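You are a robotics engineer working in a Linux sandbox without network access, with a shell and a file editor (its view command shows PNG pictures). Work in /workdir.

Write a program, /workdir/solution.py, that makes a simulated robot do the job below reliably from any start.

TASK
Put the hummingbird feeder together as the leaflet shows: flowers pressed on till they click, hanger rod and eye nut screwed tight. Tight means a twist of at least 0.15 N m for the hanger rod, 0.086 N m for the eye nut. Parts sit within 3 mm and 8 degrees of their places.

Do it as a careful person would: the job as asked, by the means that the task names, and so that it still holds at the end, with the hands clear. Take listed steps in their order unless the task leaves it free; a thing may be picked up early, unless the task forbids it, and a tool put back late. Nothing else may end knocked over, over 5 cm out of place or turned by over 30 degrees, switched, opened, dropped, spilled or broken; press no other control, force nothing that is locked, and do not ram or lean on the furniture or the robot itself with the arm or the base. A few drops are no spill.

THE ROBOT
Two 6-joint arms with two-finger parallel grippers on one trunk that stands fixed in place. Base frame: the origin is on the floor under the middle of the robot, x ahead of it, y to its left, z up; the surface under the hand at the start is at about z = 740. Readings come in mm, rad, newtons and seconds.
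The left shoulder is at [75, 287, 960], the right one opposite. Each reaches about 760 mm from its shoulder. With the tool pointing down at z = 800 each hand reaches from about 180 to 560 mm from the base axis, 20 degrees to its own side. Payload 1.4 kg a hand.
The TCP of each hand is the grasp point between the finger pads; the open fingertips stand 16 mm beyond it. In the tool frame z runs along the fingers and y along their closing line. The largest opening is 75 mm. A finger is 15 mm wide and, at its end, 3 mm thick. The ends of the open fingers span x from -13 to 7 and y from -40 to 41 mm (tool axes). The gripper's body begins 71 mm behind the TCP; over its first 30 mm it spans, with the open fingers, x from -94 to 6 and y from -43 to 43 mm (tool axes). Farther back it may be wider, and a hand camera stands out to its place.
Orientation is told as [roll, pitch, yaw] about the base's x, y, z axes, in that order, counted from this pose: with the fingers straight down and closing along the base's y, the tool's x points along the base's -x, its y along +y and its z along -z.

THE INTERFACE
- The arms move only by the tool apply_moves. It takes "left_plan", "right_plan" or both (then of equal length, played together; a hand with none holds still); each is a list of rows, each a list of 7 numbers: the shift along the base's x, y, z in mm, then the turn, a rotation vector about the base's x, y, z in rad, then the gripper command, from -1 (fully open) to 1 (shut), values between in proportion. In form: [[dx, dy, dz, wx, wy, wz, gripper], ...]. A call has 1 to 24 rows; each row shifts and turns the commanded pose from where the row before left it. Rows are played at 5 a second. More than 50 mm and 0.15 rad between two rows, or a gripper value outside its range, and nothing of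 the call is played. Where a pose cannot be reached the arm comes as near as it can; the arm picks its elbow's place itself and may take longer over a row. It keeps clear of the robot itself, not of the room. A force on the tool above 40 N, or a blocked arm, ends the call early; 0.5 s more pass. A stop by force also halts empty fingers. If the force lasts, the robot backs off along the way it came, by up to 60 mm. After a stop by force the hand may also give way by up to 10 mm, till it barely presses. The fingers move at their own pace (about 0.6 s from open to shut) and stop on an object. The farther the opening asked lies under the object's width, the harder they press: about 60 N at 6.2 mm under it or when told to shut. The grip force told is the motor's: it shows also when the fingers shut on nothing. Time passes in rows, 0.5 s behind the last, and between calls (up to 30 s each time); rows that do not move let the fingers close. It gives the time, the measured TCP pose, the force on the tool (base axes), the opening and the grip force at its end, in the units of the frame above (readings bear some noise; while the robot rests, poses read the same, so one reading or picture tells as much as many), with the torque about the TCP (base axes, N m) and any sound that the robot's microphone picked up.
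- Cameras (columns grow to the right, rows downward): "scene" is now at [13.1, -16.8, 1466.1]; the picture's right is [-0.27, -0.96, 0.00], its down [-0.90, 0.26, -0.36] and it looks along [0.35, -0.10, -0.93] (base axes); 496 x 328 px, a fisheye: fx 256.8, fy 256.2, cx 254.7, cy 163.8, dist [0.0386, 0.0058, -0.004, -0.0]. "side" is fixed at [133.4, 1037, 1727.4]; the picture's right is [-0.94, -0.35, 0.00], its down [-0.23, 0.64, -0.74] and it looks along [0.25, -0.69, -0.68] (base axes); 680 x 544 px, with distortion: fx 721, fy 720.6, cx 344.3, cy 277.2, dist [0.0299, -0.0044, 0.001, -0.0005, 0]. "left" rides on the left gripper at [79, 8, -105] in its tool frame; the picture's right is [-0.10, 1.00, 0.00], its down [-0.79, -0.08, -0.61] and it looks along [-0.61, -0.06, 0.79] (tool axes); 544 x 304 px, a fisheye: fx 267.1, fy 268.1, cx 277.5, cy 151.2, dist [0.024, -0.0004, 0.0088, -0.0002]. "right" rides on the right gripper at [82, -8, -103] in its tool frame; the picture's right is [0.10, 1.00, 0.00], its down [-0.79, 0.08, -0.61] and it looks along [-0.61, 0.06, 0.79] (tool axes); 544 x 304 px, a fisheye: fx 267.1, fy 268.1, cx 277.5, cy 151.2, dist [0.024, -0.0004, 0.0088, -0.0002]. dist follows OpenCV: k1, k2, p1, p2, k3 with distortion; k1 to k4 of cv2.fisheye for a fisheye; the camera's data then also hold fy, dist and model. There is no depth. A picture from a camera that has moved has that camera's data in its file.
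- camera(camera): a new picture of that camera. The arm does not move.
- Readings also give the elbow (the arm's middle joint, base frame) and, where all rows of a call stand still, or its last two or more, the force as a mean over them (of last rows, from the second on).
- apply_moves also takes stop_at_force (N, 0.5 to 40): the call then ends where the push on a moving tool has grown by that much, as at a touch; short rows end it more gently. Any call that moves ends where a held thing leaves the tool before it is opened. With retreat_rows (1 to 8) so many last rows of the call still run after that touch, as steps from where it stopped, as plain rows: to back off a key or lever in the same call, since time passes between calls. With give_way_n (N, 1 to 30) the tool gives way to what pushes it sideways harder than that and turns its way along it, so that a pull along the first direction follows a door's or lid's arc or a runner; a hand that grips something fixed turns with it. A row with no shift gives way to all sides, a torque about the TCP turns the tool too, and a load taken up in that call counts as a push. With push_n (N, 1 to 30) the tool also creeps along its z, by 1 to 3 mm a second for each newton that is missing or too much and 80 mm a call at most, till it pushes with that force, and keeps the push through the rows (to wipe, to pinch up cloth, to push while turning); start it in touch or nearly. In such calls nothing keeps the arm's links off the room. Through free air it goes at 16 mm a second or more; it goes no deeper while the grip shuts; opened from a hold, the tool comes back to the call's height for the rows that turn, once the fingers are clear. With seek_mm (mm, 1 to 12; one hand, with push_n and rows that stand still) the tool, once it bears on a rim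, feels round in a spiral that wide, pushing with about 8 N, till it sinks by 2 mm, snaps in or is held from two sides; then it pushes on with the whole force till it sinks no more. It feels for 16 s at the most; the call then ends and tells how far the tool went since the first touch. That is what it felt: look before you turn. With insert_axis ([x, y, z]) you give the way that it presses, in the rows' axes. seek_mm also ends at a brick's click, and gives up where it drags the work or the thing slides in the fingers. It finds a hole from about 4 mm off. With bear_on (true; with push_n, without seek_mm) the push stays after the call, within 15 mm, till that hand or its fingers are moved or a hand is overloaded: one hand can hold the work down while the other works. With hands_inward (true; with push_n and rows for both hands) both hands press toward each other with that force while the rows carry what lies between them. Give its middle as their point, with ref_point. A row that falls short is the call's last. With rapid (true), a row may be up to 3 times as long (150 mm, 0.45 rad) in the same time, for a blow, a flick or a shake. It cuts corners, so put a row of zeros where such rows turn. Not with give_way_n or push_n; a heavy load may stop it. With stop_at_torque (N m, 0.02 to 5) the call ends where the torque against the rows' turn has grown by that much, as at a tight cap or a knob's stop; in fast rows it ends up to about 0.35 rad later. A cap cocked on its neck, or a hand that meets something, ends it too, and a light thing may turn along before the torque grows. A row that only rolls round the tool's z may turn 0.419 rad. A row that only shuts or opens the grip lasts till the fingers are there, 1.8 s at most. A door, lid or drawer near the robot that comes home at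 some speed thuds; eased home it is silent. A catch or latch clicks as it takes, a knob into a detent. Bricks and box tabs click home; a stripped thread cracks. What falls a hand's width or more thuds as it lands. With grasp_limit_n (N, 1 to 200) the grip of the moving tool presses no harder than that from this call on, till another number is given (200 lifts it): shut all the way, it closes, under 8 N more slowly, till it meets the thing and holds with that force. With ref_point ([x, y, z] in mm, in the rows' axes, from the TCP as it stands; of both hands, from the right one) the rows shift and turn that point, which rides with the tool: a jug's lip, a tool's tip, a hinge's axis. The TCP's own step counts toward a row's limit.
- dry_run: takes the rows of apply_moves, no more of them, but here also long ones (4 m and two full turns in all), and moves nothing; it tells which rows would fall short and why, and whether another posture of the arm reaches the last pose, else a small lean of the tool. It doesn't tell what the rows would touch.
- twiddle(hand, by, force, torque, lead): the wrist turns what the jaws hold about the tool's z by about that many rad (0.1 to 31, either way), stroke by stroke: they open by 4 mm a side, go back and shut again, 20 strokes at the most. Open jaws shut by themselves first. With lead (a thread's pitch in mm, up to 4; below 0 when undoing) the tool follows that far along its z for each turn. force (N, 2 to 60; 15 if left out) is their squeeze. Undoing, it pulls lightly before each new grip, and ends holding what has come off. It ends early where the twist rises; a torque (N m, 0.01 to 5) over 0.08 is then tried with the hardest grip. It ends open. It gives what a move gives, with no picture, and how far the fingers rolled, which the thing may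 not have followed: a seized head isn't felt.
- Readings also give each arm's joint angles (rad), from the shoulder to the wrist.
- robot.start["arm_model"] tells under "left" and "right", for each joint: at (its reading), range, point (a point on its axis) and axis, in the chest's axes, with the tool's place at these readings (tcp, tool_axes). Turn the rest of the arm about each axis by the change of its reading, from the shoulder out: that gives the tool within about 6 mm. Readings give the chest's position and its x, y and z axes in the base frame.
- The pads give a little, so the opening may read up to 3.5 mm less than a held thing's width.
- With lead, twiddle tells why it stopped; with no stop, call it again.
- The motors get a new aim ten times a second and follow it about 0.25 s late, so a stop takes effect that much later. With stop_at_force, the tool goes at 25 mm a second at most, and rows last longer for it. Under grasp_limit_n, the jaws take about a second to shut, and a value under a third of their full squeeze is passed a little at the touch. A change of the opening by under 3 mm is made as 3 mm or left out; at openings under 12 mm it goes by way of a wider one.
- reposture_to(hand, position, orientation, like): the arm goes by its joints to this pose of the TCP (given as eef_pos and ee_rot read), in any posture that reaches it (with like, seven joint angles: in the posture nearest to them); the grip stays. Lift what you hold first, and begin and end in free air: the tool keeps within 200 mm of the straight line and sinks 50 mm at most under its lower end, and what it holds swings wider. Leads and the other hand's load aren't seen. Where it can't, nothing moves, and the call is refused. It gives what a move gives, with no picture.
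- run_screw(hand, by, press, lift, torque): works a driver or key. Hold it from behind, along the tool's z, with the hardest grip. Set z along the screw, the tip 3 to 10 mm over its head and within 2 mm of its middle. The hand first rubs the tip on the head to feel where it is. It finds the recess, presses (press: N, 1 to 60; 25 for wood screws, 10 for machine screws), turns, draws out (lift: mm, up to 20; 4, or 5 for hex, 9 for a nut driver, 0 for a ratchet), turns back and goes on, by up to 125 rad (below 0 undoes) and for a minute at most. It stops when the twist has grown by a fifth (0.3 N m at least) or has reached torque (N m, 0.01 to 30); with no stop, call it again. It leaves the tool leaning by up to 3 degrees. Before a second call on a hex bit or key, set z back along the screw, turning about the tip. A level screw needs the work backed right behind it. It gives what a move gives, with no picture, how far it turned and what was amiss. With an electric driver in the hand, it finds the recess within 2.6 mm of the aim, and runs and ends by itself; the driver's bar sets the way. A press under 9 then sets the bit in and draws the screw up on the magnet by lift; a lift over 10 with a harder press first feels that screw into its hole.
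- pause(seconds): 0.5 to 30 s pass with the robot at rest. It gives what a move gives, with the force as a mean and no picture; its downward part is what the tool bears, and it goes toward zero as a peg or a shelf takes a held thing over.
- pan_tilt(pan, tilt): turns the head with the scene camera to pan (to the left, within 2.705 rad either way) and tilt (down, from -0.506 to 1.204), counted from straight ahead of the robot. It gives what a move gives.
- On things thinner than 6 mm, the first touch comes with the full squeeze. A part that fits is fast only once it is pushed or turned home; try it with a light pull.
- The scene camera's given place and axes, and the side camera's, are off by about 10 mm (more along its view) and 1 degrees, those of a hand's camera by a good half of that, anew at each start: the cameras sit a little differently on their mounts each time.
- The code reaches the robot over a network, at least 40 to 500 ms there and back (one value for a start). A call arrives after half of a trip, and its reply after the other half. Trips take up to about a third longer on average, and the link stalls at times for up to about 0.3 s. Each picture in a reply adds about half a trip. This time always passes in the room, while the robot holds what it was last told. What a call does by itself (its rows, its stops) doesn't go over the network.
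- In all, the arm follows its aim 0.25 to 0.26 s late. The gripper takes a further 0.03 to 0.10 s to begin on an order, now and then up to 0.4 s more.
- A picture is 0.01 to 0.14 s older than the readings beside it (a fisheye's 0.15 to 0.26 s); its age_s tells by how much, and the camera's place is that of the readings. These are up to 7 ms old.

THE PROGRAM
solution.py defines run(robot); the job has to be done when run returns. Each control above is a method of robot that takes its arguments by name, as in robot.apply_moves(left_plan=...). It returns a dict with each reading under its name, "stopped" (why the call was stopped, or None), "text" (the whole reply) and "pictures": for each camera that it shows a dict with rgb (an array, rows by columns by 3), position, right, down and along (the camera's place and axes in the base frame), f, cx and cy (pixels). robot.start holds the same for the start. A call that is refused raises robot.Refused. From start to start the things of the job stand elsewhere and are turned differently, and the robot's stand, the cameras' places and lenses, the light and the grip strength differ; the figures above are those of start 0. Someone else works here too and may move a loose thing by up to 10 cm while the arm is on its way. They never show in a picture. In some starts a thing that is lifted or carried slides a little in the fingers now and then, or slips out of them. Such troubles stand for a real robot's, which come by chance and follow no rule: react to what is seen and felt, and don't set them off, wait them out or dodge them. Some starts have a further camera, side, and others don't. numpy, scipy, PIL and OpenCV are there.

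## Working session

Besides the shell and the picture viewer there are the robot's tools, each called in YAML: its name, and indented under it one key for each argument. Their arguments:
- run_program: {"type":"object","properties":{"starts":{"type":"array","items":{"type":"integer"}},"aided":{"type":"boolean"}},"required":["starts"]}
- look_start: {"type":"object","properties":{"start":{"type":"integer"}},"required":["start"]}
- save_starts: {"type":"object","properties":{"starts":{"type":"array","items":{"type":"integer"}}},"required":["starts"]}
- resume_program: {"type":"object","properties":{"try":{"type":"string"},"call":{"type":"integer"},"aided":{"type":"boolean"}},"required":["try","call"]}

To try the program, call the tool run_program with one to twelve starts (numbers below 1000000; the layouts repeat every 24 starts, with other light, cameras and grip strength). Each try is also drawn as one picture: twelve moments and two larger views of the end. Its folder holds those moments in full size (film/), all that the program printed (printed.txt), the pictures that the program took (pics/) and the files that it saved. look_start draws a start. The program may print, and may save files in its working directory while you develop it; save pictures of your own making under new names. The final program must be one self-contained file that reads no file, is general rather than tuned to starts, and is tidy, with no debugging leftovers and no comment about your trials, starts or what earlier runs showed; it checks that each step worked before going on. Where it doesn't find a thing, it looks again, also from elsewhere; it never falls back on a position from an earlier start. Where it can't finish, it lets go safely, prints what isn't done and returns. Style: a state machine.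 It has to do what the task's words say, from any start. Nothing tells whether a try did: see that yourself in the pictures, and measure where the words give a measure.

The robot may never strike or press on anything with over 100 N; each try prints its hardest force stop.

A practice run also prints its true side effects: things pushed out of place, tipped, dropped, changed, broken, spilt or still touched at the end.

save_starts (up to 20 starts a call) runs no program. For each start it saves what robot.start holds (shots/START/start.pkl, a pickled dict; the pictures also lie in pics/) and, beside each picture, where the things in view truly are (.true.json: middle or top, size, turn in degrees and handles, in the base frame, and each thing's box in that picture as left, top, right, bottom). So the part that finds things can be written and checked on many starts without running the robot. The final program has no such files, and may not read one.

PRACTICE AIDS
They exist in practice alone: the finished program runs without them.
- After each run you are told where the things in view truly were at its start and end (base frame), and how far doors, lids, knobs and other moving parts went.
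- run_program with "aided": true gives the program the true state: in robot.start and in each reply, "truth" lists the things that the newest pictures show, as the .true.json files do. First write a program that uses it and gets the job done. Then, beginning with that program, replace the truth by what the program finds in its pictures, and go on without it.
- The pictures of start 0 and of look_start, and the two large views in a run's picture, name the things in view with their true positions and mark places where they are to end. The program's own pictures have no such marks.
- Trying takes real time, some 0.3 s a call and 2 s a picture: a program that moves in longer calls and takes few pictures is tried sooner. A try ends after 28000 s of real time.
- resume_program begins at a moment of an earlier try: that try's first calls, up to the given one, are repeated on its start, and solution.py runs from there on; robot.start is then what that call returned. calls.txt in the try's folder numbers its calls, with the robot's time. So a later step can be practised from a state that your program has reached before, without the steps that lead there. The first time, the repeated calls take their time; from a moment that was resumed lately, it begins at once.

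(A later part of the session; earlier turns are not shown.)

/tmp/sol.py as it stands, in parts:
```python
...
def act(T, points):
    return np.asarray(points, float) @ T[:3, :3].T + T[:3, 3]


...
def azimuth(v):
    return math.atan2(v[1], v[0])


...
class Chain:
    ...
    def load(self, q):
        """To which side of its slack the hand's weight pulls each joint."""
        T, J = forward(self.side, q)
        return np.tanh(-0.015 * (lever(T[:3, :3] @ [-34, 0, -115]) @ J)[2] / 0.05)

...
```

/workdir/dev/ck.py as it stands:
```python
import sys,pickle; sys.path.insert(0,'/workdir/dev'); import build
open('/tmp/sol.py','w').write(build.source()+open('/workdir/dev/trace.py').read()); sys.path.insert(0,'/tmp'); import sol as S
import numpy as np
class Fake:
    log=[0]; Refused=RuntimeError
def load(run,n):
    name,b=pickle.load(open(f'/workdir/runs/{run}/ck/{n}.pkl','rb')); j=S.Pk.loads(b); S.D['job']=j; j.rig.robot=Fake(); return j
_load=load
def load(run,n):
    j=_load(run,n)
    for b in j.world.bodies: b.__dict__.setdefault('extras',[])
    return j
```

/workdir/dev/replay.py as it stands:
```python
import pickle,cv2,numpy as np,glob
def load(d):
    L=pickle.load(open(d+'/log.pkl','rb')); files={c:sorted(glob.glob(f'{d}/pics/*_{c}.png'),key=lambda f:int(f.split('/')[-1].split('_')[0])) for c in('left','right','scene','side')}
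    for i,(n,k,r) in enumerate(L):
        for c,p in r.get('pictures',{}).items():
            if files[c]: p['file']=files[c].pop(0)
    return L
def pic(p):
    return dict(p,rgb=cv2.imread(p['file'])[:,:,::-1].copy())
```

run_program:
  starts: [9,11,12,13,16,18,21,23]

```text
start 9: the program ran to its end; ended at 1296 s after 678 calls; force stops 0; side effects: none; picture: runs/020_start9/film.png
truly, at the start (base frame, mm): nectar dish middle [539.0, 44.0, 776.0], turned -92.0 degrees; perch ring middle [518.0, 237.0, 750.0], turned -89.0 degrees; feeder cover middle [495.0, -142.0, 752.0], turned -99.0 degrees; rain guard middle [431.0, 480.0, 757.0], turned -36.0 degrees; ant moat middle [338.0, -287.0, 752.0], turned -31.0 degrees; feeding flower middle [292.0, -187.0, 749.0], turned 75.0 degrees; feeding flower middle [336.0, 6.0, 749.0], turned -144.0 degrees; feeding flower middle [660.0, -72.0, 749.0], turned -110.0 degrees; feeding flower middle [655.0, -258.0, 749.0], turned -50.0 degrees; feeding flower middle [477.0, -315.0, 749.0], turned 160.0 degrees; hanger rod middle [698.0, 384.0, 797.0], turned -79.0 degrees; eye nut middle [750.0, 310.0, 748.0], turned 155.0 degrees
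truly, at the end (base frame, mm): nectar dish middle [297.0, 0.0, 776.0], turned -146.0 degrees; perch ring middle [297.0, 1.0, 774.0], turned -154.0 degrees; feeder cover middle [296.0, 1.0, 788.0], turned -101.0 degrees; rain guard middle [296.0, 1.0, 853.0], turned -176.0 degrees; ant moat middle [296.0, 0.0, 881.0], turned 16.0 degrees; feeding flower middle [336.0, 19.0, 794.0], turned -13.0 degrees; feeding flower middle [291.0, 44.0, 794.0], turned 174.0 degrees; feeding flower middle [275.0, -38.0, 794.0], turned -155.0 degrees; feeding flower middle [327.0, -31.0, 794.0], turned -14.0 degrees; feeding flower middle [253.0, 9.0, 794.0], turned -82.0 degrees; hanger rod middle [297.0, 0.0, 852.0], turned -83.0 degrees; eye nut middle [750.0, 310.0, 748.0], turned 155.0 degrees
Trouble: the flower is not to be seen where it should be.
Trouble: the eye nut is not to be seen where it should be.
Trouble: no hand can get at the eye nut.
Trouble: no hand can get at the eye nut.
Trouble: the eye nut is not to be seen where it should be.
Trouble: the eye nut is not to be seen where it should be.
Trouble: the eye nut is not to be seen where it should be.
Trouble: the eye nut is not to be seen where it should be.
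Trouble: the eye nut is not where it seems.
Trouble: the eye nut is not to be seen where it should be.
Not done: eye nut.
real 1413s cpu 86s

start 11: the program ran to its end; ended at 1225 s after 660 calls; force stops 0; side effects: none; picture: runs/020_start11/film.png
truly, at the start (base frame, mm): nectar dish middle [404.0, -135.0, 776.0], turned 170.0 degrees; perch ring middle [560.0, 105.0, 750.0], turned -90.0 degrees; feeder cover middle [611.0, -91.0, 752.0], turned -72.0 degrees; rain guard middle [382.0, 325.0, 757.0], turned 122.0 degrees; ant moat middle [423.0, -544.0, 752.0], turned 86.0 degrees; feeding flower middle [553.0, -396.0, 749.0], turned -141.0 degrees; feeding flower middle [432.0, -294.0, 749.0], turned -26.0 degrees; feeding flower middle [705.0, -264.0, 749.0], turned -45.0 degrees; feeding flower middle [498.0, -433.0, 749.0], turned -35.0 degrees; feeding flower middle [598.0, -295.0, 749.0], turned 102.0 degrees; hanger rod middle [691.0, 295.0, 797.0], turned -88.0 degrees; eye nut middle [759.0, 246.0, 748.0], turned -162.0 degrees
truly, at the end (base frame, mm): nectar dish middle [301.0, -10.0, 776.0], turned 160.0 degrees; perch ring middle [300.0, -8.0, 774.0], turned 132.0 degrees; feeder cover middle [300.0, -10.0, 788.0], turned -74.0 degrees; rain guard middle [300.0, -9.0, 853.0], turned -23.0 degrees; ant moat middle [301.0, -10.0, 881.0], turned 119.0 degrees; feeding flower middle [276.0, 27.0, 794.0], turned 174.0 degrees; feeding flower middle [342.0, -25.0, 794.0], turned 48.0 degrees; feeding flower middle [298.0, -54.0, 794.0], turned -51.0 degrees; feeding flower middle [258.0, -22.0, 794.0], turned 66.0 degrees; feeding flower middle [328.0, 25.0, 794.0], turned 75.0 degrees; hanger rod middle [301.0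, -10.0, 852.0], turned -64.0 degrees; eye nut middle [759.0, 246.0, 748.0], turned -162.0 degrees
Trouble: the left arm can't reach there.
Trouble: no hand can get at the eye nut.
Trouble: the left arm can't reach there.
Trouble: no hand can get at the eye nut.
Trouble: the left arm can't reach there.
Trouble: the left arm can't reach there.
Trouble: the left arm can't reach there.
Trouble: the left arm can't reach there.
Trouble: the left arm can't reach there.
Trouble: the left arm can't reach there.
Trouble: the left arm can't reach there.
Trouble: the left arm can't reach there.
Not done: eye nut.
real 1323s cpu 62s

start 12: the program ran to its end; ended at 1678 s after 804 calls; force stops 0; side effects: none; picture: runs/020_start12/film.png
truly, at the start (base frame, mm): nectar dish middle [452.0, 81.0, 776.0], turned -91.0 degrees; perch ring middle [502.0, 276.0, 750.0], turned -92.0 degrees; feeder cover middle [489.0, -115.0, 752.0], turned -75.0 degrees; rain guard middle [432.0, 522.0, 757.0], turned 32.0 degrees; ant moat middle [660.0, -126.0, 752.0], turned 49.0 degrees; feeding flower middle [564.0, 7.0, 749.0], turned 86.0 degrees; feeding flower middle [299.0, 3.0, 749.0], turned -99.0 degrees; feeding flower middle [400.0, -402.0, 749.0], turned -84.0 degrees; feeding flower middle [555.0, -376.0, 749.0], turned 48.0 degrees; feeding flower middle [337.0, -176.0, 749.0], turned -118.0 degrees; hanger rod middle [620.0, 503.0, 797.0], turned -94.0 degrees; eye nut middle [686.0, 330.0, 748.0], turned -111.0 degrees
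truly, at the end (base frame, mm): nectar dish middle [303.0, 10.0, 776.0], turned -179.0 degrees; perch ring middle [304.0, 11.0, 774.0], turned 169.0 degrees; feeder cover middle [303.0, 11.0, 788.0], turned -118.0 degrees; rain guard middle [303.0, 11.0, 853.0], turned -63.0 degrees; ant moat middle [304.0, 10.0, 881.0], turned 40.0 degrees; feeding flower middle [310.0, 55.0, 794.0], turned -73.0 degrees; feeding flower middle [346.0, 18.0, 794.0], turned -133.0 degrees; feeding flower middle [264.0, 31.0, 794.0], turned -9.0 degrees; feeding flower middle [272.0, -20.0, 794.0], turned -43.0 degrees; feeding flower middle [323.0, -28.0, 794.0], turned -122.0 degrees; hanger rod middle [303.0, 10.0, 852.0], turned -136.0 degrees; eye nut middle [303.0, 10.0, 918.0], turned -166.0 degrees
The feeder is put together.
real 2016s cpu 41s

start 13: the program ran to its end; ended at 2038 s after 1018 calls; force stops 0; side effects: none; picture: runs/020_start13/film.png
truly, at the start (base frame, mm): nectar dish middle [479.0, -59.0, 776.0], turned -178.0 degrees; perch ring middle [468.0, 132.0, 750.0], turned 2.0 degrees; feeder cover middle [302.0, -158.0, 752.0], turned 85.0 degrees; rain guard middle [308.0, 389.0, 757.0], turned 75.0 degrees; ant moat middle [514.0, -337.0, 752.0], turned 47.0 degrees; feeding flower middle [433.0, -526.0, 749.0], turned -91.0 degrees; feeding flower middle [666.0, -281.0, 749.0], turned -120.0 degrees; feeding flower middle [372.0, -377.0, 749.0], turned -91.0 degrees; feeding flower middle [525.0, -411.0, 749.0], turned -145.0 degrees; feeding flower middle [650.0, -438.0, 749.0], turned 180.0 degrees; hanger rod middle [597.0, 356.0, 797.0], turned -101.0 degrees; eye nut middle [616.0, -71.0, 748.0], turned 73.0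 degrees
truly, at the end (base frame, mm): nectar dish middle [302.0, 39.0, 776.0], turned 167.0 degrees; perch ring middle [302.0, 40.0, 774.0], turned -78.0 degrees; feeder cover middle [302.0, 40.0, 788.0], turned 31.0 degrees; rain guard middle [302.0, 40.0, 853.0], turned -37.0 degrees; ant moat middle [302.0, 39.0, 881.0], turned 69.0 degrees; feeding flower middle [262.0, 57.0, 794.0], turned -165.0 degrees; feeding flower middle [345.0, 49.0, 794.0], turned 162.0 degrees; feeding flower middle [306.0, 83.0, 794.0], turned -96.0 degrees; feeding flower middle [273.0, 7.0, 794.0], turned 148.0 degrees; hanger rod middle [302.0, 39.0, 852.0], turned -126.0 degrees; eye nut middle [302.0, 39.0, 918.0], turned 15.0 degrees
Trouble: the right arm was stopped: stopped in row 6 (right hand): the held thing left the tool; the commanded pose is now the measured one.
Trouble: the right arm was stopped: stopped in row 6 (right hand): the held thing left the tool; the commanded pose is now the measured one.
Trouble: the left arm was stopped: stopped in row 8 (left hand): the held thing left the tool; the commanded pose is now the measured one.
The feeder is put together.
real 2261s cpu 58s

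start 16: the program ran to its end; ended at 1570 s after 776 calls; force stops 0; side effects: none; picture: runs/020_start16/film.png
truly, at the start (base frame, mm): nectar dish middle [589.0, 186.0, 776.0], turned -1.0 degrees; perch ring middle [367.0, 303.0, 750.0], turned 72.0 degrees; feeder cover middle [324.0, -290.0, 752.0], turned -93.0 degrees; rain guard middle [465.0, 568.0, 757.0], turned 91.0 degrees; ant moat middle [415.0, -129.0, 752.0], turned 63.0 degrees; feeding flower middle [568.0, -180.0, 749.0], turned -4.0 degrees; feeding flower middle [442.0, 23.0, 749.0], turned -43.0 degrees; feeding flower middle [589.0, -43.0, 749.0], turned -40.0 degrees; feeding flower middle [436.0, -283.0, 749.0], turned -141.0 degrees; feeding flower middle [500.0, -246.0, 749.0], turned 77.0 degrees; hanger rod middle [645.0, 362.0, 797.0], turned -59.0 degrees; eye nut middle [721.0, 505.0, 748.0], turned -160.0 degrees; drilled block middle [660.0, 336.0, 746.0], turned -59.0 degrees
truly, at the end (base frame, mm): nectar dish middle [297.0, 91.0, 776.0], turned -116.0 degrees; perch ring middle [297.0, 89.0, 774.0], turned -49.0 degrees; feeder cover middle [297.0, 91.0, 788.0], turned -120.0 degrees; rain guard middle [297.0, 91.0, 853.0], turned 19.0 degrees; ant moat middle [297.0, 91.0, 881.0], turned -39.0 degrees; feeding flower middle [259.0, 113.0, 794.0], turned -74.0 degrees; feeding flower middle [341.0, 95.0, 794.0], turned -91.0 degrees; feeding flower middle [306.0, 134.0, 794.0], turned -87.0 degrees; feeding flower middle [314.0, 51.0, 794.0], turned -120.0 degrees; feeding flower middle [264.0, 62.0, 794.0], turned 26.0 degrees; hanger rod middle [297.0, 91.0, 852.0], turned -94.0 degrees; eye nut middle [297.0, 91.0, 918.0], turned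 -171.0 degrees
The feeder is put together.
real 1886s cpu 40s

start 18: the program ran to its end; ended at 1823 s after 841 calls; force stops 0; side effects: none; picture: runs/020_start18/film.png
truly, at the start (base frame, mm): nectar dish middle [503.0, 57.0, 776.0], turned -86.0 degrees; perch ring middle [414.0, 283.0, 750.0], turned 166.0 degrees; feeder cover middle [418.0, -119.0, 752.0], turned -73.0 degrees; rain guard middle [597.0, 529.0, 757.0], turned -97.0 degrees; ant moat middle [773.0, -252.0, 752.0], turned 119.0 degrees; feeding flower middle [699.0, -391.0, 749.0], turned 147.0 degrees; feeding flower middle [415.0, -284.0, 749.0], turned -19.0 degrees; feeding flower middle [588.0, -128.0, 749.0], turned -132.0 degrees; feeding flower middle [528.0, -280.0, 749.0], turned 175.0 degrees; feeding flower middle [559.0, -362.0, 749.0], turned 91.0 degrees; hanger rod middle [697.0, 402.0, 797.0], turned -92.0 degrees; eye nut middle [579.0, 246.0, 748.0], turned 45.0 degrees
truly, at the end (base frame, mm): nectar dish middle [299.0, 34.0, 776.0], turned 167.0 degrees; perch ring middle [300.0, 35.0, 774.0], turned 46.0 degrees; feeder cover middle [299.0, 35.0, 788.0], turned -136.0 degrees; rain guard middle [299.0, 34.0, 853.0], turned -173.0 degrees; ant moat middle [299.0, 34.0, 881.0], turned 68.0 degrees; feeding flower middle [259.0, 15.0, 794.0], turned 90.0 degrees; feeding flower middle [342.0, 27.0, 794.0], turned -118.0 degrees; feeding flower middle [305.0, -9.0, 794.0], turned -146.0 degrees; feeding flower middle [319.0, 73.0, 794.0], turned 146.0 degrees; feeding flower middle [268.0, 66.0, 794.0], turned -168.0 degrees; hanger rod middle [299.0, 34.0, 852.0], turned -134.0 degrees; eye nut middle [299.0, 34.0, 918.0], turned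 -178.0 degrees
Trouble: the rain guard is not to be seen where it should be.
The feeder is put together.
real 2152s cpu 44s

start 21: the program ran to its end; ended at 1609 s after 838 calls; force stops 0; side effects: none; picture: runs/020_start21/film.png
truly, at the start (base frame, mm): nectar dish middle [470.0, 110.0, 776.0], turned -94.0 degrees; perch ring middle [388.0, 344.0, 750.0], turned -93.0 degrees; feeder cover middle [246.0, 12.0, 752.0], turned -3.0 degrees; rain guard middle [470.0, 558.0, 757.0], turned 116.0 degrees; ant moat middle [402.0, -395.0, 752.0], turned 26.0 degrees; feeding flower middle [762.0, -144.0, 749.0], turned -28.0 degrees; feeding flower middle [352.0, -6.0, 749.0], turned 51.0 degrees; feeding flower middle [603.0, -199.0, 749.0], turned -27.0 degrees; feeding flower middle [528.0, -249.0, 749.0], turned -161.0 degrees; feeding flower middle [498.0, -144.0, 749.0], turned -64.0 degrees; hanger rod middle [638.0, 499.0, 797.0], turned -54.0 degrees; eye nut middle [647.0, 324.0, 748.0], turned -134.0 degrees
truly, at the end (base frame, mm): nectar dish middle [305.0, -4.0, 776.0], turned 171.0 degrees; perch ring middle [304.0, -5.0, 774.0], turned 151.0 degrees; feeder cover middle [305.0, -4.0, 788.0], turned -80.0 degrees; rain guard middle [304.0, -4.0, 853.0], turned -150.0 degrees; ant moat middle [305.0, -4.0, 881.0], turned 28.0 degrees; feeding flower middle [261.0, -11.0, 794.0], turned -119.0 degrees; feeding flower middle [299.0, -47.0, 794.0], turned -6.0 degrees; feeding flower middle [284.0, 35.0, 794.0], turned -18.0 degrees; feeding flower middle [335.0, 28.0, 794.0], turned 172.0 degrees; feeding flower middle [344.0, -23.0, 794.0], turned -10.0 degrees; hanger rod middle [305.0, -4.0, 852.0], turned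 -77.0 degrees; eye nut middle [305.0, -4.0, 918.0], turned -160.0 degrees
The feeder is put together.
real 1957s cpu 45s

start 23: the program ran to its end; ended at 1507 s after 784 calls; force stops 0; side effects: none; picture: runs/020_start23/film.png
truly, at the start (base frame, mm): nectar dish middle [349.0, 83.0, 776.0], turned -18.0 degrees; perch ring middle [469.0, 319.0, 750.0], turned -68.0 degrees; feeder cover middle [295.0, -291.0, 752.0], turned -176.0 degrees; rain guard middle [462.0, 553.0, 757.0], turned 162.0 degrees; ant moat middle [517.0, 35.0, 752.0], turned -89.0 degrees; feeding flower middle [407.0, -101.0, 749.0], turned 84.0 degrees; feeding flower middle [571.0, -75.0, 749.0], turned 111.0 degrees; feeding flower middle [534.0, 137.0, 749.0], turned 175.0 degrees; feeding flower middle [467.0, -209.0, 749.0], turned -17.0 degrees; feeding flower middle [647.0, -118.0, 749.0], turned -40.0 degrees; hanger rod middle [714.0, 427.0, 797.0], turned -63.0 degrees; eye nut middle [675.0, 540.0, 748.0], turned -61.0 degrees
truly, at the end (base frame, mm): nectar dish middle [306.0, 28.0, 776.0], turned -75.0 degrees; perch ring middle [307.0, 30.0, 774.0], turned -166.0 degrees; feeder cover middle [305.0, 28.0, 788.0], turned -174.0 degrees; rain guard middle [306.0, 29.0, 853.0], turned 115.0 degrees; ant moat middle [306.0, 28.0, 881.0], turned -44.0 degrees; feeding flower middle [346.0, 46.0, 794.0], turned -12.0 degrees; feeding flower middle [284.0, -10.0, 794.0], turned 60.0 degrees; feeding flower middle [301.0, 72.0, 794.0], turned 108.0 degrees; feeding flower middle [262.0, 37.0, 794.0], turned 34.0 degrees; feeding flower middle [335.0, -4.0, 794.0], turned -13.0 degrees; hanger rod middle [306.0, 28.0, 852.0], turned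 -63.0 degrees; eye nut middle [306.0, 28.0, 918.0], turned 1.0 degrees
Trouble: the left arm was stopped: stopped in row 9 (left hand): the held thing left the tool; the commanded pose is now the measured one.
The feeder is put together.
real 1839s cpu 43s
```

```bash
cd /workdir; rm -rf bak/src_020; cp -r src bak/src_020; grep -n "PICK nut" runs/020_start9/trace.txt | head -1; awk '/PICK nut/{f=1} f' runs/020_start9/trace.txt | cut -c1-170 | head -40; echo; awk '/PICK nut/{f=1} f' runs/020_start11/trace.txt | cut -c1-170 | head -30
```

```text
359: 585 PICK nut t=1107 left rest 1 hold [0. 0. 7.] lean 0.85 cant 0.00 cost 3.5
 585 PICK nut t=1107 left rest 1 hold [0. 0. 7.] lean 0.85 cant 0.00 cost 3.5
 590   look left 0.8s nut:0.22/124/2.7 +1   
 593   look left 1.2s nut:0.30/101/3.4X +0 lost nut  
 593 TROUBLE Trouble('the eye nut is not to be seen where it should be')
 593 RECOVER nut t=1128
 595   glide [ 0.3 -0.  12.3]  [-0.3, 0.5, -1.9]
 596   look left 0.5s  +1   
 596 TROUBLE Trouble('no hand can get at the eye nut')
 596 RECOVER nut t=1134
 598   glide [ 0.7  0.3 13.6]  [-1.1, -0.2, -3.1]
 599   look left 0.4s  +1   
 599 PICK nut t=1139 left rest 1 hold [-3.9 -2.  24.9] lean 0.90 cant 0.00 cost 3.8
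 601   look left 0.8s nut:0.49/142/0.9 +1   
 601 TROUBLE Trouble('no hand can get at the eye nut')
 601 RECOVER nut t=1142
 603   glide [ 0.8 -0.5 13.7]  [0.3, -0.5, -3.2]
 604   look left 0.4s  +1   
 604 PICK nut t=1147 left rest 1 hold [-3.9 -2.  24.9] lean 0.92 cant 0.00 cost 4.2
 606   look left 1.1s nut:0.46/143/1.6 +1   
 606 INSPECT nut t=1150
 608   look left 0.3s nut:0.23/155/2.8 +1   
 608 PICK nut t=1154 left rest 1 hold [0. 0. 7.] lean 0.92 cant 0.00 cost 6.5
 610   look left 1.6s nut:0.37/101/1.9 +1   
 612   look left 2.0s nut:0.11/135/1.2 +1   
 614   look left 1.7s nut:0.16/122/2.2X +0 lost nut  
 614 TROUBLE Trouble('the eye nut is not to be seen where it should be')
 614 RECOVER nut t=1165
 616   glide [ 1.3 -0.4  9. ]  [-1.2, -0.5, -1.8]
 617   look left 0.4s  +1   
 617 PICK nut t=1172 left rest 1 hold [0. 0. 7.] lean 0.85 cant 0.00 cost 5.3
 620   look left 0.7s nut:0.38/74/1.9 +1   
 622   look left 1.7s nut:0.40/138/2.0X +0 lost nut  
 622 TROUBLE Trouble('the eye nut is not to be seen where it should be')
 622 RECOVER nut t=1179
 624   glide [ 3.3 -0.1 13.9]  [-1.4, -0.2, -2.1]
 625   look left 0.5s  +1   
 625 PICK nut t=1184 left rest 1 hold [-3.9 -2.  24.9] lean 0.92 cant 0.00 cost 7.2
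 627   look left 1.9s nut:0.13/130/1.1 +1   
 629   look left 3.4s nut:0.09/118/1.4 +1   
 631   look left 3.1s nut:0.28/105/1.8X +0 lost nut  

 556 PICK nut t=1051 left rest 1 hold [ 3.9 -2.  24.9] lean 0.95 cant 0.00 cost 5.9
 562   look left 0.0s nut:0.69/162/3.3 +1   
 565   look left 1.2s nut:0.37/163/3.1 +1   
 565 TROUBLE Trouble("the left arm can't reach there")
 565 RECOVER nut t=1070
 567   glide [ 2.4  0.1 11.9]  [-1.5, 0.4, -2.3]
 568   look left 0.8s  +1   
 568 PICK nut t=1076 left rest 1 hold [ 3.9 -2.  24.9] lean 0.95 cant 0.00 cost 6.9
 570   look left 1.2s nut:0.47/159/2.7 +1   
 570 TROUBLE Trouble('no hand can get at the eye nut')
 570 RECOVER nut t=1079
 572   glide [-0.7  0.1  5.1]  [5.4, -1.3, -2.5]
 573   look left 0.6s  +1   
 573 PICK nut t=1085 left rest 1 hold [ 3.9 -2.  24.9] lean 0.95 cant 0.00 cost 6.7
 575   look left 0.0s nut:0.69/158/2.1 +1   
 578   look left 0.9s nut:0.37/157/3.4 +1   
 578 TROUBLE Trouble("the left arm can't reach there")
 578 RECOVER nut t=1092
 580   glide [ 1.1  0.1 11.3]  [0.0, -0.2, -2.3]
 581   look left 1.4s  +1   
 581 PICK nut t=1097 left rest 1 hold [ 3.9 -2.  24.9] lean 0.95 cant 0.00 cost 8.5
 583   look left 1.6s nut:0.15/97/1.4 +1   
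 583 TROUBLE Trouble('no hand can get at the eye nut')
 583 RECOVER nut t=1100
 585   glide [ 1.1 -0.8  7.1]  [-0.8, 0.4, -2.3]
 586   look left 0.6s  +1   
 586 PICK nut t=1106 left rest 1 hold [ 3.9 -2.  24.9] lean 0.95 cant 0.00 cost 8.6
 589   look left 0.0s nut:0.70/163/1.2 +1   
 592   look left 0.0s nut:0.69/162/1.3 +1   
 594   look left 1.1s nut:0.37/164/2.4 +1   
```

```bash
cd /workdir && cat dev/ovl.py dev/rp.py; ls runs/020_start9/ck | sort -n | tail -22 | tr '\n' ' '; sed -n 1,349p src/p2_vision.py
```

```text
# usage: ovl.py out half scale run:call:name[:bodyidx] ...   overlay of the model at a checkpoint on its newest picture
import sys,glob,json,cv2,pickle; sys.path.insert(0,'/workdir/dev')
from ck import *
def getview(j,run,n):
    L=pickle.load(open(f'/workdir/runs/{run}/log.pkl','rb'))
    import replay
    L=replay.load(f'/workdir/runs/{run}'); base=getattr(getview,'base',0); i=n-base
    while L[i][0]!='camera': i-=1
    (c,p),=L[i][2]['pictures'].items(); p=replay.pic(p)
    return j.sight.view(c,p,j.arms[c].opening if c in S.SIDES else None)
def draw(j,v,b,half,sc):
    cam=j.world.camera_frame(v); T,H=j.world.relative(cam,j.world.body_frame(b))
    f=j.sight.fit(v,cam[0],b,T,H@j.world.P@H.T+np.diag([.3]*3+[1e-4]*3)); T=S.nudged(T,f.step)
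    c=v.project(S.act(T,b.kind.middle)); x0,y0=(c-half).astype(int)
    im=cv2.warpAffine(np.uint8(v.rgb[:,:,::-1]),np.float32([[sc,0,-x0*sc],[0,sc,-y0*sc]]),(2*half*sc,2*half*sc),flags=cv2.INTER_CUBIC)
    for p,m,bd in zip(v.project(S.act(T,f.line.points)),f.matched,f.line.border):
        cv2.circle(im,tuple(((p-[x0,y0])*sc).round().astype(int)),1,((0,255,0) if bd else (255,255,0)) if m>0.4 else ((0,0,255) if bd else (255,0,255)),-1)
    cv2.putText(im,'%.2f'%f.score,(3,14),0,0.5,(0,255,255),1); return im
if __name__=='__main__':
    half,sc=int(sys.argv[2]),int(sys.argv[3]); ims=[]
    for a in sys.argv[4:]:
        run,n,k=a.split(':'); j=load(run,int(n)); ims.append(draw(j,getview(j,run,int(n)),j.world.bodies[int(k)],half,sc))
    cols=min(len(ims),3)
    while len(ims)%cols: ims.append(ims[0]*0)
    cv2.imwrite(sys.argv[1],np.vstack([np.hstack(ims[i:i+cols]) for i in range(0,len(ims),cols)]))
# replays vision between a checkpoint and a later call; draws the step's body (or idx) for chosen calls
import sys; sys.path.insert(0,'/workdir/dev')
from ovl import *
import replay,functools
replay.load=functools.lru_cache(replay.load)
def rp(run,ck,last,show=(),idx=None,half=70,sc=2,first=None):
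    L=replay.load('/workdir/runs/'+run); j=load(run,ck); b=j.body if idx is None else j.world.bodies[idx]; ims=[]
    for i in range(ck+1,last+1):
        n,kw,r=L[i]
        if n=='camera':
            v=getview(j,run,i); S.FITS.clear(); j.sight.track(v,first(j) if first else (b,))
            print(i,b.T[:3,3],b.T[:3,2]*1e3,[(S.short(x),round(f.score,2),round(f.surprise,1),f.step[:3].round(1).tolist()) for x,f in S.FITS if x is b])
            if i in show: ims.append(draw(j,v,b,half,sc))
        else:
            j.rig.reading=r
            for s in S.SIDES: j.world.follow(s,S.joints_read(s,r))
    return ims
596.pkl 599.pkl 601.pkl 604.pkl 606.pkl 608.pkl 614.pkl 617.pkl 622.pkl 625.pkl 631.pkl 634.pkl 640.pkl 642.pkl 651.pkl 653.pkl 655.pkl 658.pkl 667.pkl 671.pkl 673.pkl 676.pkl 

# ---------------------------------------------------------------- pictures

TABLE, RED, GREEN, YELLOW, BRASS, WHITE, WOOD, BLACK, THIN_BRASS = range(9)
# Mean and spread of log(R / G), log(G / B) and log(G), each relative to the table's colour.
COLOURS = np.float32([
    [[0.0, 0.0, -0.05], [0.12, 0.07, 0.35]], [[1.5, 0.0, -1.1], [0.4, 0.17, 0.5]],
    [[-0.1, 0.33, -0.65], [0.2, 0.11, 0.45]], [[0.62, 1.15, 0.0], [0.15, 0.35, 0.4]],
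    [[0.68, 1.0, -0.5], [0.22, 0.35, 0.55]], [[0.45, 0.0, 0.2], [0.11, 0.08, 0.3]],
    [[0.75, 0.35, -0.25], [0.12, 0.1, 0.35]], [[0.38, 0.0, -1.15], [0.16, 0.12, 0.4]],
    [[0.26, 0.33, -0.25], [0.12, 0.14, 0.4]]])


def sample(image, uv):
    """Bilinear values of an image at an array of pixel positions."""
    flat = np.float32(uv).reshape(-1, 2)
    padded = np.pad(flat, ((0, 1000 - len(flat) % 1000), (0, 0))).reshape(-1, 1000, 2)
    values = cv2.remap(image, padded, None, cv2.INTER_LINEAR, borderMode=cv2.BORDER_REPLICATE)
    return values.reshape(-1, *image.shape[2:])[:len(flat)].reshape(uv.shape[:-1] + image.shape[2:])


class View:
    """A fisheye picture with the likelihood of each colour at each pixel."""

    def __init__(self, picture, table_colour):
        self.focal = np.array([picture["f"], picture.get("fy", picture["f"])])
        self.centre = np.array([picture["cx"], picture["cy"]])
        self.dist = np.array(picture["dist"])[:4]
        self.rgb = np.float32(picture["rgb"])
        self.size = np.array(self.rgb.shape[1::-1])
        smooth = cv2.GaussianBlur(self.rgb, (0, 0), 0.6)
        logs = np.log(smooth + 8)
        some = logs[::4, ::4].reshape(-1, 3)
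        teal = some[(some[:, 1] - some[:, 0] > 0.18) & (abs(some[:, 1] - some[:, 2]) < 0.16)
                    & (some[:, 1] > 4.4) & (some[:, 1] < 5.4)]
        self.table_colour = np.median(teal, 0) if len(teal) > 0.12 * len(some) else table_colour
        logs -= self.table_colour
        tint = np.stack([logs[..., 0] - logs[..., 1], logs[..., 1] - logs[..., 2], logs[..., 1]], -1)
        odds = np.stack([-0.5 * (((tint - mean) / spread) ** 2).sum(-1) - np.log(spread.prod())
                         for mean, spread in COLOURS])
        odds = np.exp(0.6 * (odds - odds.max(0)))
        self.colour = np.float32(odds / odds.sum(0))
        self.colour[BRASS] += self.colour[YELLOW] + self.colour[THIN_BRASS] * np.clip(tint[..., 1] / 0.6, 0, 1)
        self.colour[YELLOW] = self.colour[BRASS]
        self.brightness = tint[..., 2]
        self.glare = np.float32((smooth[..., 1] > 238) & (smooth[..., 2] > 170))
        self.blind = np.zeros(self.rgb.shape[:2], np.float32)

    def bend(self, angle):
        u = angle * angle
        return angle * (1 + u * (self.dist[0] + u * (self.dist[1] + u * (self.dist[2] + u * self.dist[3]))))

    def project(self, points):
        r = np.maximum(np.hypot(points[..., 0], points[..., 1]), 1e-9)
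        angle = np.minimum(np.arctan2(r, points[..., 2]), 1.6)
        return points[..., :2] * (self.bend(angle) / r)[..., None] * self.focal + self.centre

    def rays(self, uv):
        m = (uv - self.centre) / self.focal
        r = np.maximum(np.linalg.norm(m, axis=-1), 1e-9)
        angles = np.linspace(0, 1.5, 600)
        angle = np.interp(r, self.bend(angles), angles)
        return np.concatenate([m * (np.sin(angle) / r)[..., None], np.cos(angle)[..., None]], -1)

    def shows(self, uv):
        return ((uv > 3) & (uv < self.size - 4)).all(-1) & (sample(self.blind, uv) < 0.1)

    def slopes(self, points, normals):
        """Pixels that each point moves along its normal for a mm of each camera coordinate."""
        uv = self.project(points)
        return np.stack([((self.project(points + 0.01 * e) - uv) * normals).sum(-1) * 100 for e in np.eye(3)], -1)


# ---------------------------------------------------------------- shapes

class Lathe:
    """A solid of revolution from its (radius, height) profile, with the outside to the right of the profile.

    One of colour -1 hides what is behind it but has no edges that can be relied on.
    """

    def __init__(self, profile, colour, T=None, flush=-1):
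        self.profile, self.colour, self.flush = np.array(profile, float), colour, flush
        self.T = pose() if T is None else T
        self.run = np.diff(self.profile, axis=0)
        self.length = np.linalg.norm(self.run, axis=1)
        self.normal = np.c_[self.run[:, 1], -self.run[:, 0]] / self.length[:, None]
        self.level = (self.normal * self.profile[:-1]).sum(1)
        self.face = np.cumsum(np.r_[0, (self.normal[1:] * self.normal[:-1]).sum(1) < 0.83])
        self.middle = UP * (self.profile[:, 1].min() + self.profile[:, 1].max()) / 2
        self.radius = np.hypot(self.profile[:, 0], self.profile[:, 1] - self.middle[2]).max() + 0.1

    def cast(self, eye, rays):
        """The distance along each ray to the solid, and the face that is hit."""
        depth, face = np.full(len(rays), np.inf), np.zeros(len(rays), int)
        to_middle = self.middle - eye
        near = to_middle @ to_middle - (rays @ to_middle) ** 2 < self.radius ** 2
        if not near.any():
            return depth, face
        d = rays[near]
        a, b, c, dz = (d[:, :2] ** 2).sum(1)[:, None], (d[:, :2] @ eye[:2])[:, None], eye[:2] @ eye[:2], d[:, 2:]
        nr, nz = self.normal.T
        k = self.level - nz * eye[2]
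        A, B, C = nr ** 2 * a - (nz * dz) ** 2, nr ** 2 * b + k * nz * dz, nr ** 2 * c - k * k
        root = np.sqrt(np.maximum(B * B - A * C, 0))
        A = np.where(abs(A) < 1e-12, 1e-12, A)
        best = np.inf
        for t in ((-B - root) / A, (-B + root) / A):
            r = np.sqrt(np.maximum(a * t * t + 2 * b * t + c, 0)) - self.profile[:-1, 0]
            z = eye[2] + dz * t - self.profile[:-1, 1]
            along = r * self.run[:, 0] + z * self.run[:, 1]
            hit = (t > 0) & (abs(r * nr + z * nz) < 1e-3) & (along >= 0) & (along <= self.length ** 2)
            best = np.minimum(best, np.where(hit, t, np.inf))
        depth[near], face[near] = best.min(1), self.face[best.argmin(1)]
        return depth, face

    def edges(self, eye, spacing):
        """Points on the rims and flanks that show as edges from the eye, with tangents and outward normals."""
        distance, bearing = math.hypot(eye[0], eye[1]), azimuth(eye)
        rows = [np.zeros((0, 6))]
        closed = np.allclose(self.profile[0], self.profile[-1])
        for i, (nr, nz) in enumerate(self.normal):
            if (i or closed) and self.profile[i, 0] > 0.3:
                a = np.linspace(0, 2 * PI, max(8, int(2 * PI * self.profile[i, 0] / spacing)), endpoint=False)
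                first, second = (self.normal[j, 0] * distance * np.cos(a - bearing) + self.normal[j, 1] * eye[2]
                                 > self.level[j] for j in (i - 1, i))
                a = a[(first ^ second) | (first & second & (self.normal[i - 1] @ self.normal[i] < 0.83))]
                rows.append(np.c_[np.full((len(a), 5), [i, 0, 0, *unit(self.normal[i - 1] + self.normal[i])]), a])
            rise, count = self.level[i] - nz * eye[2], int(self.length[i] / spacing + 0.5)
            if count and abs(rise) < abs(nr * distance):
                for sign in (-1, 1):
                    a = bearing + sign * math.acos(rise / (nr * distance))
                    rows += [[[i, (k + 0.5) / count, 1, nr, nz, a]] for k in range(count)]
        rows = np.vstack(rows)
        i, cos, sin = rows[:, 0].astype(int), np.cos(rows[:, 5]), np.sin(rows[:, 5])
        points, flanks, normals = (np.c_[v[:, 0] * cos, v[:, 0] * sin, v[:, 1]] for v in (
            self.profile[i] + self.run[i] * rows[:, 1:2], unit(self.run[i]), rows[:, 3:5]))
        return points, np.where(rows[:, 2:3] > 0, flanks, np.c_[-sin, cos, 0 * cos]), normals


def cast(solids, rays):
    """Depth, colour and face of the nearest of the (lathe, pose in the camera) pairs along each ray."""
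    depth, colour, face = np.full(len(rays), np.inf), np.full(len(rays), -1), np.full(len(rays), -1)
    for k, (lathe, T) in enumerate(solids):
        d, f = lathe.cast(inv(T)[:3, 3], rays @ T[:3, :3])
        nearer = d < depth
        depth[nearer], colour[nearer] = d[nearer], lathe.colour
        face[nearer] = np.where(f[nearer] == lathe.flush, 9999, f[nearer] + 20 * k)
    return depth, colour, face


def placed(shape, T):
    return [(lathe, T @ lathe.T) for lathe in shape]


class Outline:
    """Points on the visible edges of a thing, in its own frame, with the colours due on either side."""

    def __init__(self, points, normals, inner, outer, trust):
        self.points, self.normals, self.inner, self.outer, self.trust = points, normals, inner, outer, trust
        golden = np.isin(inner, (YELLOW, BRASS)) & np.isin(outer, (YELLOW, BRASS))
        self.border = (inner != outer) & ~golden

    def only(self, keep):
        return Outline(self.points[keep], self.normals[keep], self.inner[keep], self.outer[keep], self.trust[keep])

    def colour_at(self, images, uv):
        """The likelihood of each point's own colour at its row of pixel positions."""
        values = np.zeros(uv.shape[:-1], np.float32)
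        for colour in np.unique(self.inner):
            values[self.inner == colour] = sample(images[colour], uv[self.inner == colour])
        return values


def outline(view, shape, T, others, spacing):
    """The outline of a shape at pose T in the camera, among other solids that may hide it."""
    own = placed(shape, T)
    rows = []
    for lathe, M in own:
        if lathe.colour >= 0:
            points, tangents, normals = lathe.edges(inv(M)[:3, 3], spacing)
            rows.append(np.c_[act(M, points), tangents @ M[:3, :3].T, normals @ M[:3, :3].T])
    rows = np.vstack(rows)
    rows = rows[view.shows(view.project(rows[:, :3]))]
    lifted = rows[:, :3] + 0.05 * rows[:, 6:]
    rows = rows[cast(own + others, unit(lifted))[0] > np.linalg.norm(lifted, axis=1) - 0.3]
    uv = view.project(rows[:, :3])
    n = unit(view.project(rows[:, :3] + 0.1 * rows[:, 3:6]) - uv)[:, ::-1] * [-1, 1]
    probes = view.rays(np.vstack([uv + k * n for k in (-2.2, -0.25, 0.25, 2.2)]))
    depth, colour, face = (v.reshape(4, -1) for v in cast(own + others, probes))
    clean = (face[0] == face[1]) & (face[2] == face[3])
    thin = (colour[1] != colour[2]) & (colour[0] == colour[3])
    keep = np.where(colour[1] == colour[2], clean & (face[1] != face[2]),
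                    thin | (colour[0] == colour[1]) & (colour[3] == colour[2]))
    flip = depth[1] > depth[2]
    n[flip] *= -1
    inner, outer = np.where(flip, colour[2], colour[1]), np.where(flip, colour[1], colour[2])
    trust = np.where(thin, 0.1, np.where(clean, 1, 0.3))
    return Outline(act(inv(T), rows[:, :3]), n, inner, outer, trust).only(keep & (inner >= 0))


# ---------------------------------------------------------------- fitting outlines to a picture

def find_edges(view, line, uv, reach):
    """How far along its normal the picture's edge lies from each outline point, and how clear it is (0 to 1)."""
    s = np.arange(-int(2 * reach) - 6, int(2 * reach) + 7) * 0.5
    probes = uv[:, None] + line.normals[:, None] * s[:, None]
    along = 0.8 * (line.normals[:, ::-1] * [1, -1])[:, None]
    rgb = sum(sample(view.rgb, probes + k * along) for k in (-1, 0, 1)) / 3
    slope, contrast = np.zeros((2, *probes.shape[:2]))
    slope[:, 2:-2] = np.linalg.norm(rgb[:, 4:] - rgb[:, :-4] + rgb[:, 3:-1] - rgb[:, 1:-3], axis=2) / 3
    shaded_green = 0.5 * sample(view.colour[BLACK], probes) * (line.inner == GREEN)[:, None]
    own = line.colour_at(view.colour, probes) + shaded_green
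    inside = np.maximum(own[:, :-6], own[:, 2:-4])
    contrast[:, 3:-3] = np.where(line.border[:, None], inside - own[:, 6:], np.minimum(own[:, :-6], own[:, 6:]))
    peak = (slope >= np.roll(slope, 1, 1)) & (slope > np.roll(slope, -1, 1)) & (abs(s) <= reach) & (slope > 2.5)
    clear = peak * np.clip(contrast, 0, 1) * slope / (slope + 8)
    i, j = np.arange(len(uv)), np.clip((clear / (1 + (s / reach) ** 2)).argmax(1), 1, len(s) - 2)
    before, top, after = slope[i, j - 1], slope[i, j], slope[i, j + 1]
    offset = s[j] + 0.25 * np.clip((before - after) / np.minimum(before - 2 * top + after, -1e-6), -1, 1)
    return offset, np.where(clear[i, j] > 0.12, clear[i, j], 0)


def edge_jacobian(view, line, T):
    """Pixels that each outline point moves along its normal for a step of the thing."""
    points = act(T, line.points)
    slopes = view.slopes(points, line.normals)
    return np.c_[slopes, np.cross(points - T[:3, 3], slopes)]


def align(view, line, T, covariance):
    """Slides an outline through the two ways in which its picture is least certain.

    Returns the best step, the colour contrast there, and the doubt in pixels that is left.
    """
    line = line.only(line.border)
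    line = line.only(slice(None, None, len(line.points) // 120 + 1))
    values, vectors = np.linalg.eigh(covariance)
    root = vectors * np.sqrt(np.maximum(values, 0))
    _, pixels, ways = np.linalg.svd(edge_jacobian(view, line, T) @ root / math.sqrt(len(line.points) / 2),
                                    full_matrices=False)
    stride = max(1.2, pixels[0] / 8)
    axes = [np.arange(-n, n + 1) * stride / max(p, 1e-6) for p in pixels[:2] for n in [int(3.2 * p / stride)]]
    grid = np.stack(np.meshgrid(*axes), -1).reshape(-1, 2)
    steps = grid @ ways[:2] @ root.T
    points = act(T, line.points)[:, None]
    uv = view.project(points + steps[:, :3] + np.cross(steps[:, 3:], points - T[:3, 3]))
    images = {c: cv2.GaussianBlur(view.colour[c], (0, 0), 0.5 * stride) for c in np.unique(line.inner)}
    n = line.normals[:, None] * max(stride, 1.5)
    inside = np.maximum(line.colour_at(images, uv - n), line.colour_at(images, uv - n / 2))
    contrast = ((inside - line.colour_at(images, uv + 1.3 * n)) * view.shows(uv)).mean(0)
    best = np.argmax(contrast - 0.008 * (grid ** 2).sum(1))
    return steps[best], contrast[best], max(stride, pixels[2])


def overlap(view, shape, T, others, kind):
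    """How well a shape covers the patch of its colour in the picture (0 to 1), and how bright that patch is."""
    middle = act(T, kind.middle)
    half = 1.25 * view.focal[0] * kind.span / norm(middle) + 2
    uv = view.project(middle) + np.stack(np.meshgrid(*[np.linspace(-half, half, 56)] * 2), -1)
    rays = view.rays(uv).reshape(-1, 3)
    depth, colour, _ = (v.reshape(56, 56) for v in cast(placed(shape, T), rays))
    free = view.shows(uv) & (cast(others, rays)[0].reshape(56, 56) >= depth)
    due = cv2.GaussianBlur(np.float32(colour == kind.colour), (0, 0), 0.3 + 20 / half) * free
    free = free * cv2.dilate(np.float32(due > 0.1), np.ones((15, 15), np.uint8)) * (1 - 0.8 * sample(view.glare, uv))
    seen = sample(view.colour[kind.colour], uv)
    shared = np.minimum(due, seen) * free
    return (shared.sum() / max((np.maximum(due, seen) * free).sum(), 1e-6),
            (shared * sample(view.brightness, uv)).sum() / max(shared.sum(), 1e-6))


class Fit:
    """The pose of a thing in a picture, as a step from the expected pose, and the evidence for it."""

    def __init__(self, view, trace, T, covariance):
        self.step, self.score, self.count, self.surprise = np.zeros(6), 0.0, 0, 0.0
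        self.line = trace(T)
        if self.line.border.sum() < 10:
            return
        prior = np.linalg.inv(covariance + np.diag([1e-3] * 3 + [1e-8] * 3))
        self.step, _, doubt = align(view, self.line, T, covariance)
        reaches = [r for r in (7, 5, 3.5) if r < 2 + 2 * doubt] + [2.2, 1.6]
        for reach in reaches:
            now = nudged(T, self.step)
            if reach in (reaches[0], 2.2):
                self.line = trace(now)
            if self.line.border.sum() < 10:
                self.count = self.score = 0
                return
            self.improve(view, now, prior, reach)
        self.surprise = math.sqrt(self.step @ prior @ self.step)

    def improve(self, view, now, prior, reach):
        line = self.line
        uv = view.project(act(now, line.points))
        offset, clear = find_edges(view, line, uv, reach)
        weight = clear * line.trust * np.where(line.border, 1, 0.6 * (reach < 3)) / 0.3 ** 2
        weight *= min(1, 60 / max(1, (line.trust * (clear > 0)).sum()))
        # Three further unknowns take up what all edges share: a swelling and a shift of the picture.
        J = np.c_[edge_jacobian(view, line, now), line.border, line.normals]
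        seen = offset + J[:, :6] @ self.step + 0.15 * line.border
        shared = np.diag([0] * 6 + [1 / 0.25 ** 2, 1 / 0.12 ** 2, 1 / 0.12 ** 2])
        x = np.r_[self.step, 0, 0, 0]
        for _ in range(4):
            w = weight / (1 + ((seen - J @ x) / (0.3 * reach)) ** 2)
            info, pull = (J.T * w) @ J + shared, J.T @ (w * seen)
            x = np.linalg.solve(info + np.pad(prior, (0, 3)), pull)
        self.step = x[:6]
        gain = info[:6, 6:] @ np.linalg.inv(info[6:, 6:])
        self.info, self.pull = info[:6, :6] - gain @ info[6:, :6], pull[:6] - gain @ pull[6:]
        self.matched = (clear > 0) * np.exp(-0.5 * ((seen - J @ x) / 0.8) ** 2)
        counted = np.where(line.border, 1, 0.3) * np.where(self.matched > 0.3, 1, 1 - 0.8 * sample(view.glare, uv))
        self.count, self.score = int(line.border.sum()), float(self.matched @ counted / counted.sum())


# ---------------------------------------------------------------- the fingers as seen by the hand's camera

FINGER = np.array([[-61.23, 3.03, -46.73], [-15.27, -0.04, 3.57], [-3.85, 0.1, 16.57], [6.31, 0.18, 16.7],
                   [7.34, 2.45, 15.97], [7.55, 7.19, -11.59], [8.4, 19.29, -42.97]])


def nominal_mount(side):
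    along = unit([-0.609, -0.0594 * SIDES[side], 0.791])
    down = unit(np.cross(along, [-0.097 * SIDES[side], 0.995, 0]))
    return pose(np.array([np.cross(down, along), down, along]).T, [79, 7.6 * SIDES[side], -104.5])


def finger_outline(view, T, opening):
    """The outline of both fingers, for the tool at pose T in the camera."""
    points, normals = [], []
    for sign in (-1, 1):
        corners = (FINGER + [0, opening / 2, 0]) * [1, sign, 1]
        for a, b, count in zip(corners, corners[1:], (24, 5, 3, 2, 12, 14)):
            points.append(a + np.outer((np.arange(count) + 0.5) / count, b - a))
            run = view.project(act(T, points[-1] + 0.001 * (b - a))) - view.project(act(T, points[-1]))
            normals.append(unit(run)[:, ::-1] * [sign, -sign])
    points, normals = np.vstack(points), np.vstack(normals)
    return Outline(points, normals, np.full(len(points), BLACK), np.full(len(points), -1), np.ones(len(points)))


def hide_hand(view, T, opening):
    """Marks the pixels that the fingers and the gripper's body cover."""
    corners = np.vstack([FINGER, [[9, 26, -52], [12, 33, -72], [-90, 33, -72], [-90, 3, -72]]])
    finger = np.vstack([np.linspace(a, b, 6) for a, b in zip(corners, np.roll(corners, -1, 0))]) + [0, opening / 2, 0]
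    body = np.vstack([np.linspace([10, -75, -62], [10, 75, -62], 12), np.linspace([10, 75, -110], [10, -75, -110], 12)])
    for polygon in (finger, finger * [1, -1, 1], body):
        cv2.fillPoly(view.blind, [np.int32(view.project(act(T, polygon)).round())], 1)
    view.blind = cv2.dilate(view.blind, np.ones((7, 7), np.uint8))
```

```bash
cd /workdir && rm -f /tmp/m.png; ls runs/020_start11/ck | sort -n | awk '$1+0>555' | head -8 | tr '\n' ' '; python dev/ovl.py /tmp/m.png 75 3 020_start9:593:11 020_start9:601:11 020_start9:608:11 020_start11:565:11 020_start11:570:11 020_start11:583:11; cat > /tmp/t7.py <<'EOF'
import sys,time; sys.path.insert(0,'/workdir/dev')
from ck import *
from sol import *
np.set_printoptions(precision=2,suppress=True,linewidth=200)
for run,ns in (('020_start9',(585,593,596,601,608)),('020_start11',(556,565,570,578))):
    for n in ns:
        j=load(run,n); b=j.world.bodies[11]; c=j.world.chains['left']
        print(run,n,act(b.T,b.kind.middle),np.degrees(azimuth(b.T[:3,0])).round(),b.T[2,:3],'base',c.x[c.BASE][:3],'drift',c.x[c.DRIFT],'q',c.q, 'zero',c.x[:6])
EOF
python /tmp/t7.py
```

```text
556.pkl 565.pkl 568.pkl 570.pkl 573.pkl 578.pkl 581.pkl 583.pkl 020_start9 585 [763.32 296.41 747.48] 84.0 [-0.08  0.97 -0.23] base [ 1.4  -0.29 -1.44] drift [-0. -0.  0.] q [-1.15  0.08  1.66  1.4   1.58  0.  ] zero [ 0.    0.01  0.    0.    0.02 -0.09]
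020_start9 593 [773.03 300.83 747.38] 98.0 [-0.07  0.97 -0.23] base [ 1.38 -0.29 -1.49] drift [-0.    0.    0.06] q [-0.    1.3   0.79  0.15  1.54  0.08] zero [ 0.    0.01  0.    0.    0.02 -0.09]
020_start9 596 [769.38 310.98 747.61] 129.0 [ 0.12  0.97 -0.22] base [ 1.38 -0.3  -1.55] drift [-0.    0.    0.22] q [-0.    1.25  0.75  0.25  1.54  0.08] zero [ 0.    0.01  0.    0.    0.02 -0.09]
020_start9 601 [771.01 309.99 747.54] 128.0 [ 0.04  0.97 -0.22] base [ 1.38 -0.29 -1.5 ] drift [-0.    0.   -0.09] q [-0.02  1.25  0.84  0.15  1.55  0.09] zero [ 0.    0.01  0.    0.    0.02 -0.09]
020_start9 608 [765.34 310.43 747.44] 126.0 [ 0.17  0.96 -0.23] base [ 1.37 -0.28 -1.5 ] drift [-0.    0.    0.02] q [0.01 1.05 1.1  0.11 1.57 0.1 ] zero [ 0.    0.01  0.    0.    0.02 -0.09]
020_start11 556 [757.22 253.51 748.06] -162.0 [ 0.02  0.97 -0.23] base [-14.67  -0.87   3.88] drift [-0.  0.  0.] q [-1.15  0.08  1.66  1.41  1.57 -0.  ] zero [ 0.    0.02  0.   -0.07  0.04 -0.03]
020_start11 565 [791.05 240.43 747.51] 127.0 [ 0.01  0.97 -0.24] base [-14.61  -0.74   4.24] drift [ 0.05  0.   -1.43] q [ 0.05  1.37  0.69  0.17  1.46 -0.02] zero [ 0.    0.02  0.   -0.07  0.04 -0.03]
020_start11 570 [776.69 247.6  747.3 ] 142.0 [-0.01  0.97 -0.24] base [-14.56  -0.67   4.52] drift [ 0.03 -0.   -1.77] q [ 0.04  1.28  0.84  0.15  1.45 -0.02] zero [ 0.    0.02  0.   -0.07  0.04 -0.03]
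020_start11 578 [802.94 237.43 747.46] 127.0 [-0.05  0.97 -0.24] base [-14.47  -0.64   4.83] drift [ 0.01 -0.03 -0.91] q [0.06 1.35 0.74 0.16 1.5  0.01] zero [ 0.    0.02  0.   -0.07  0.04 -0.03]
```

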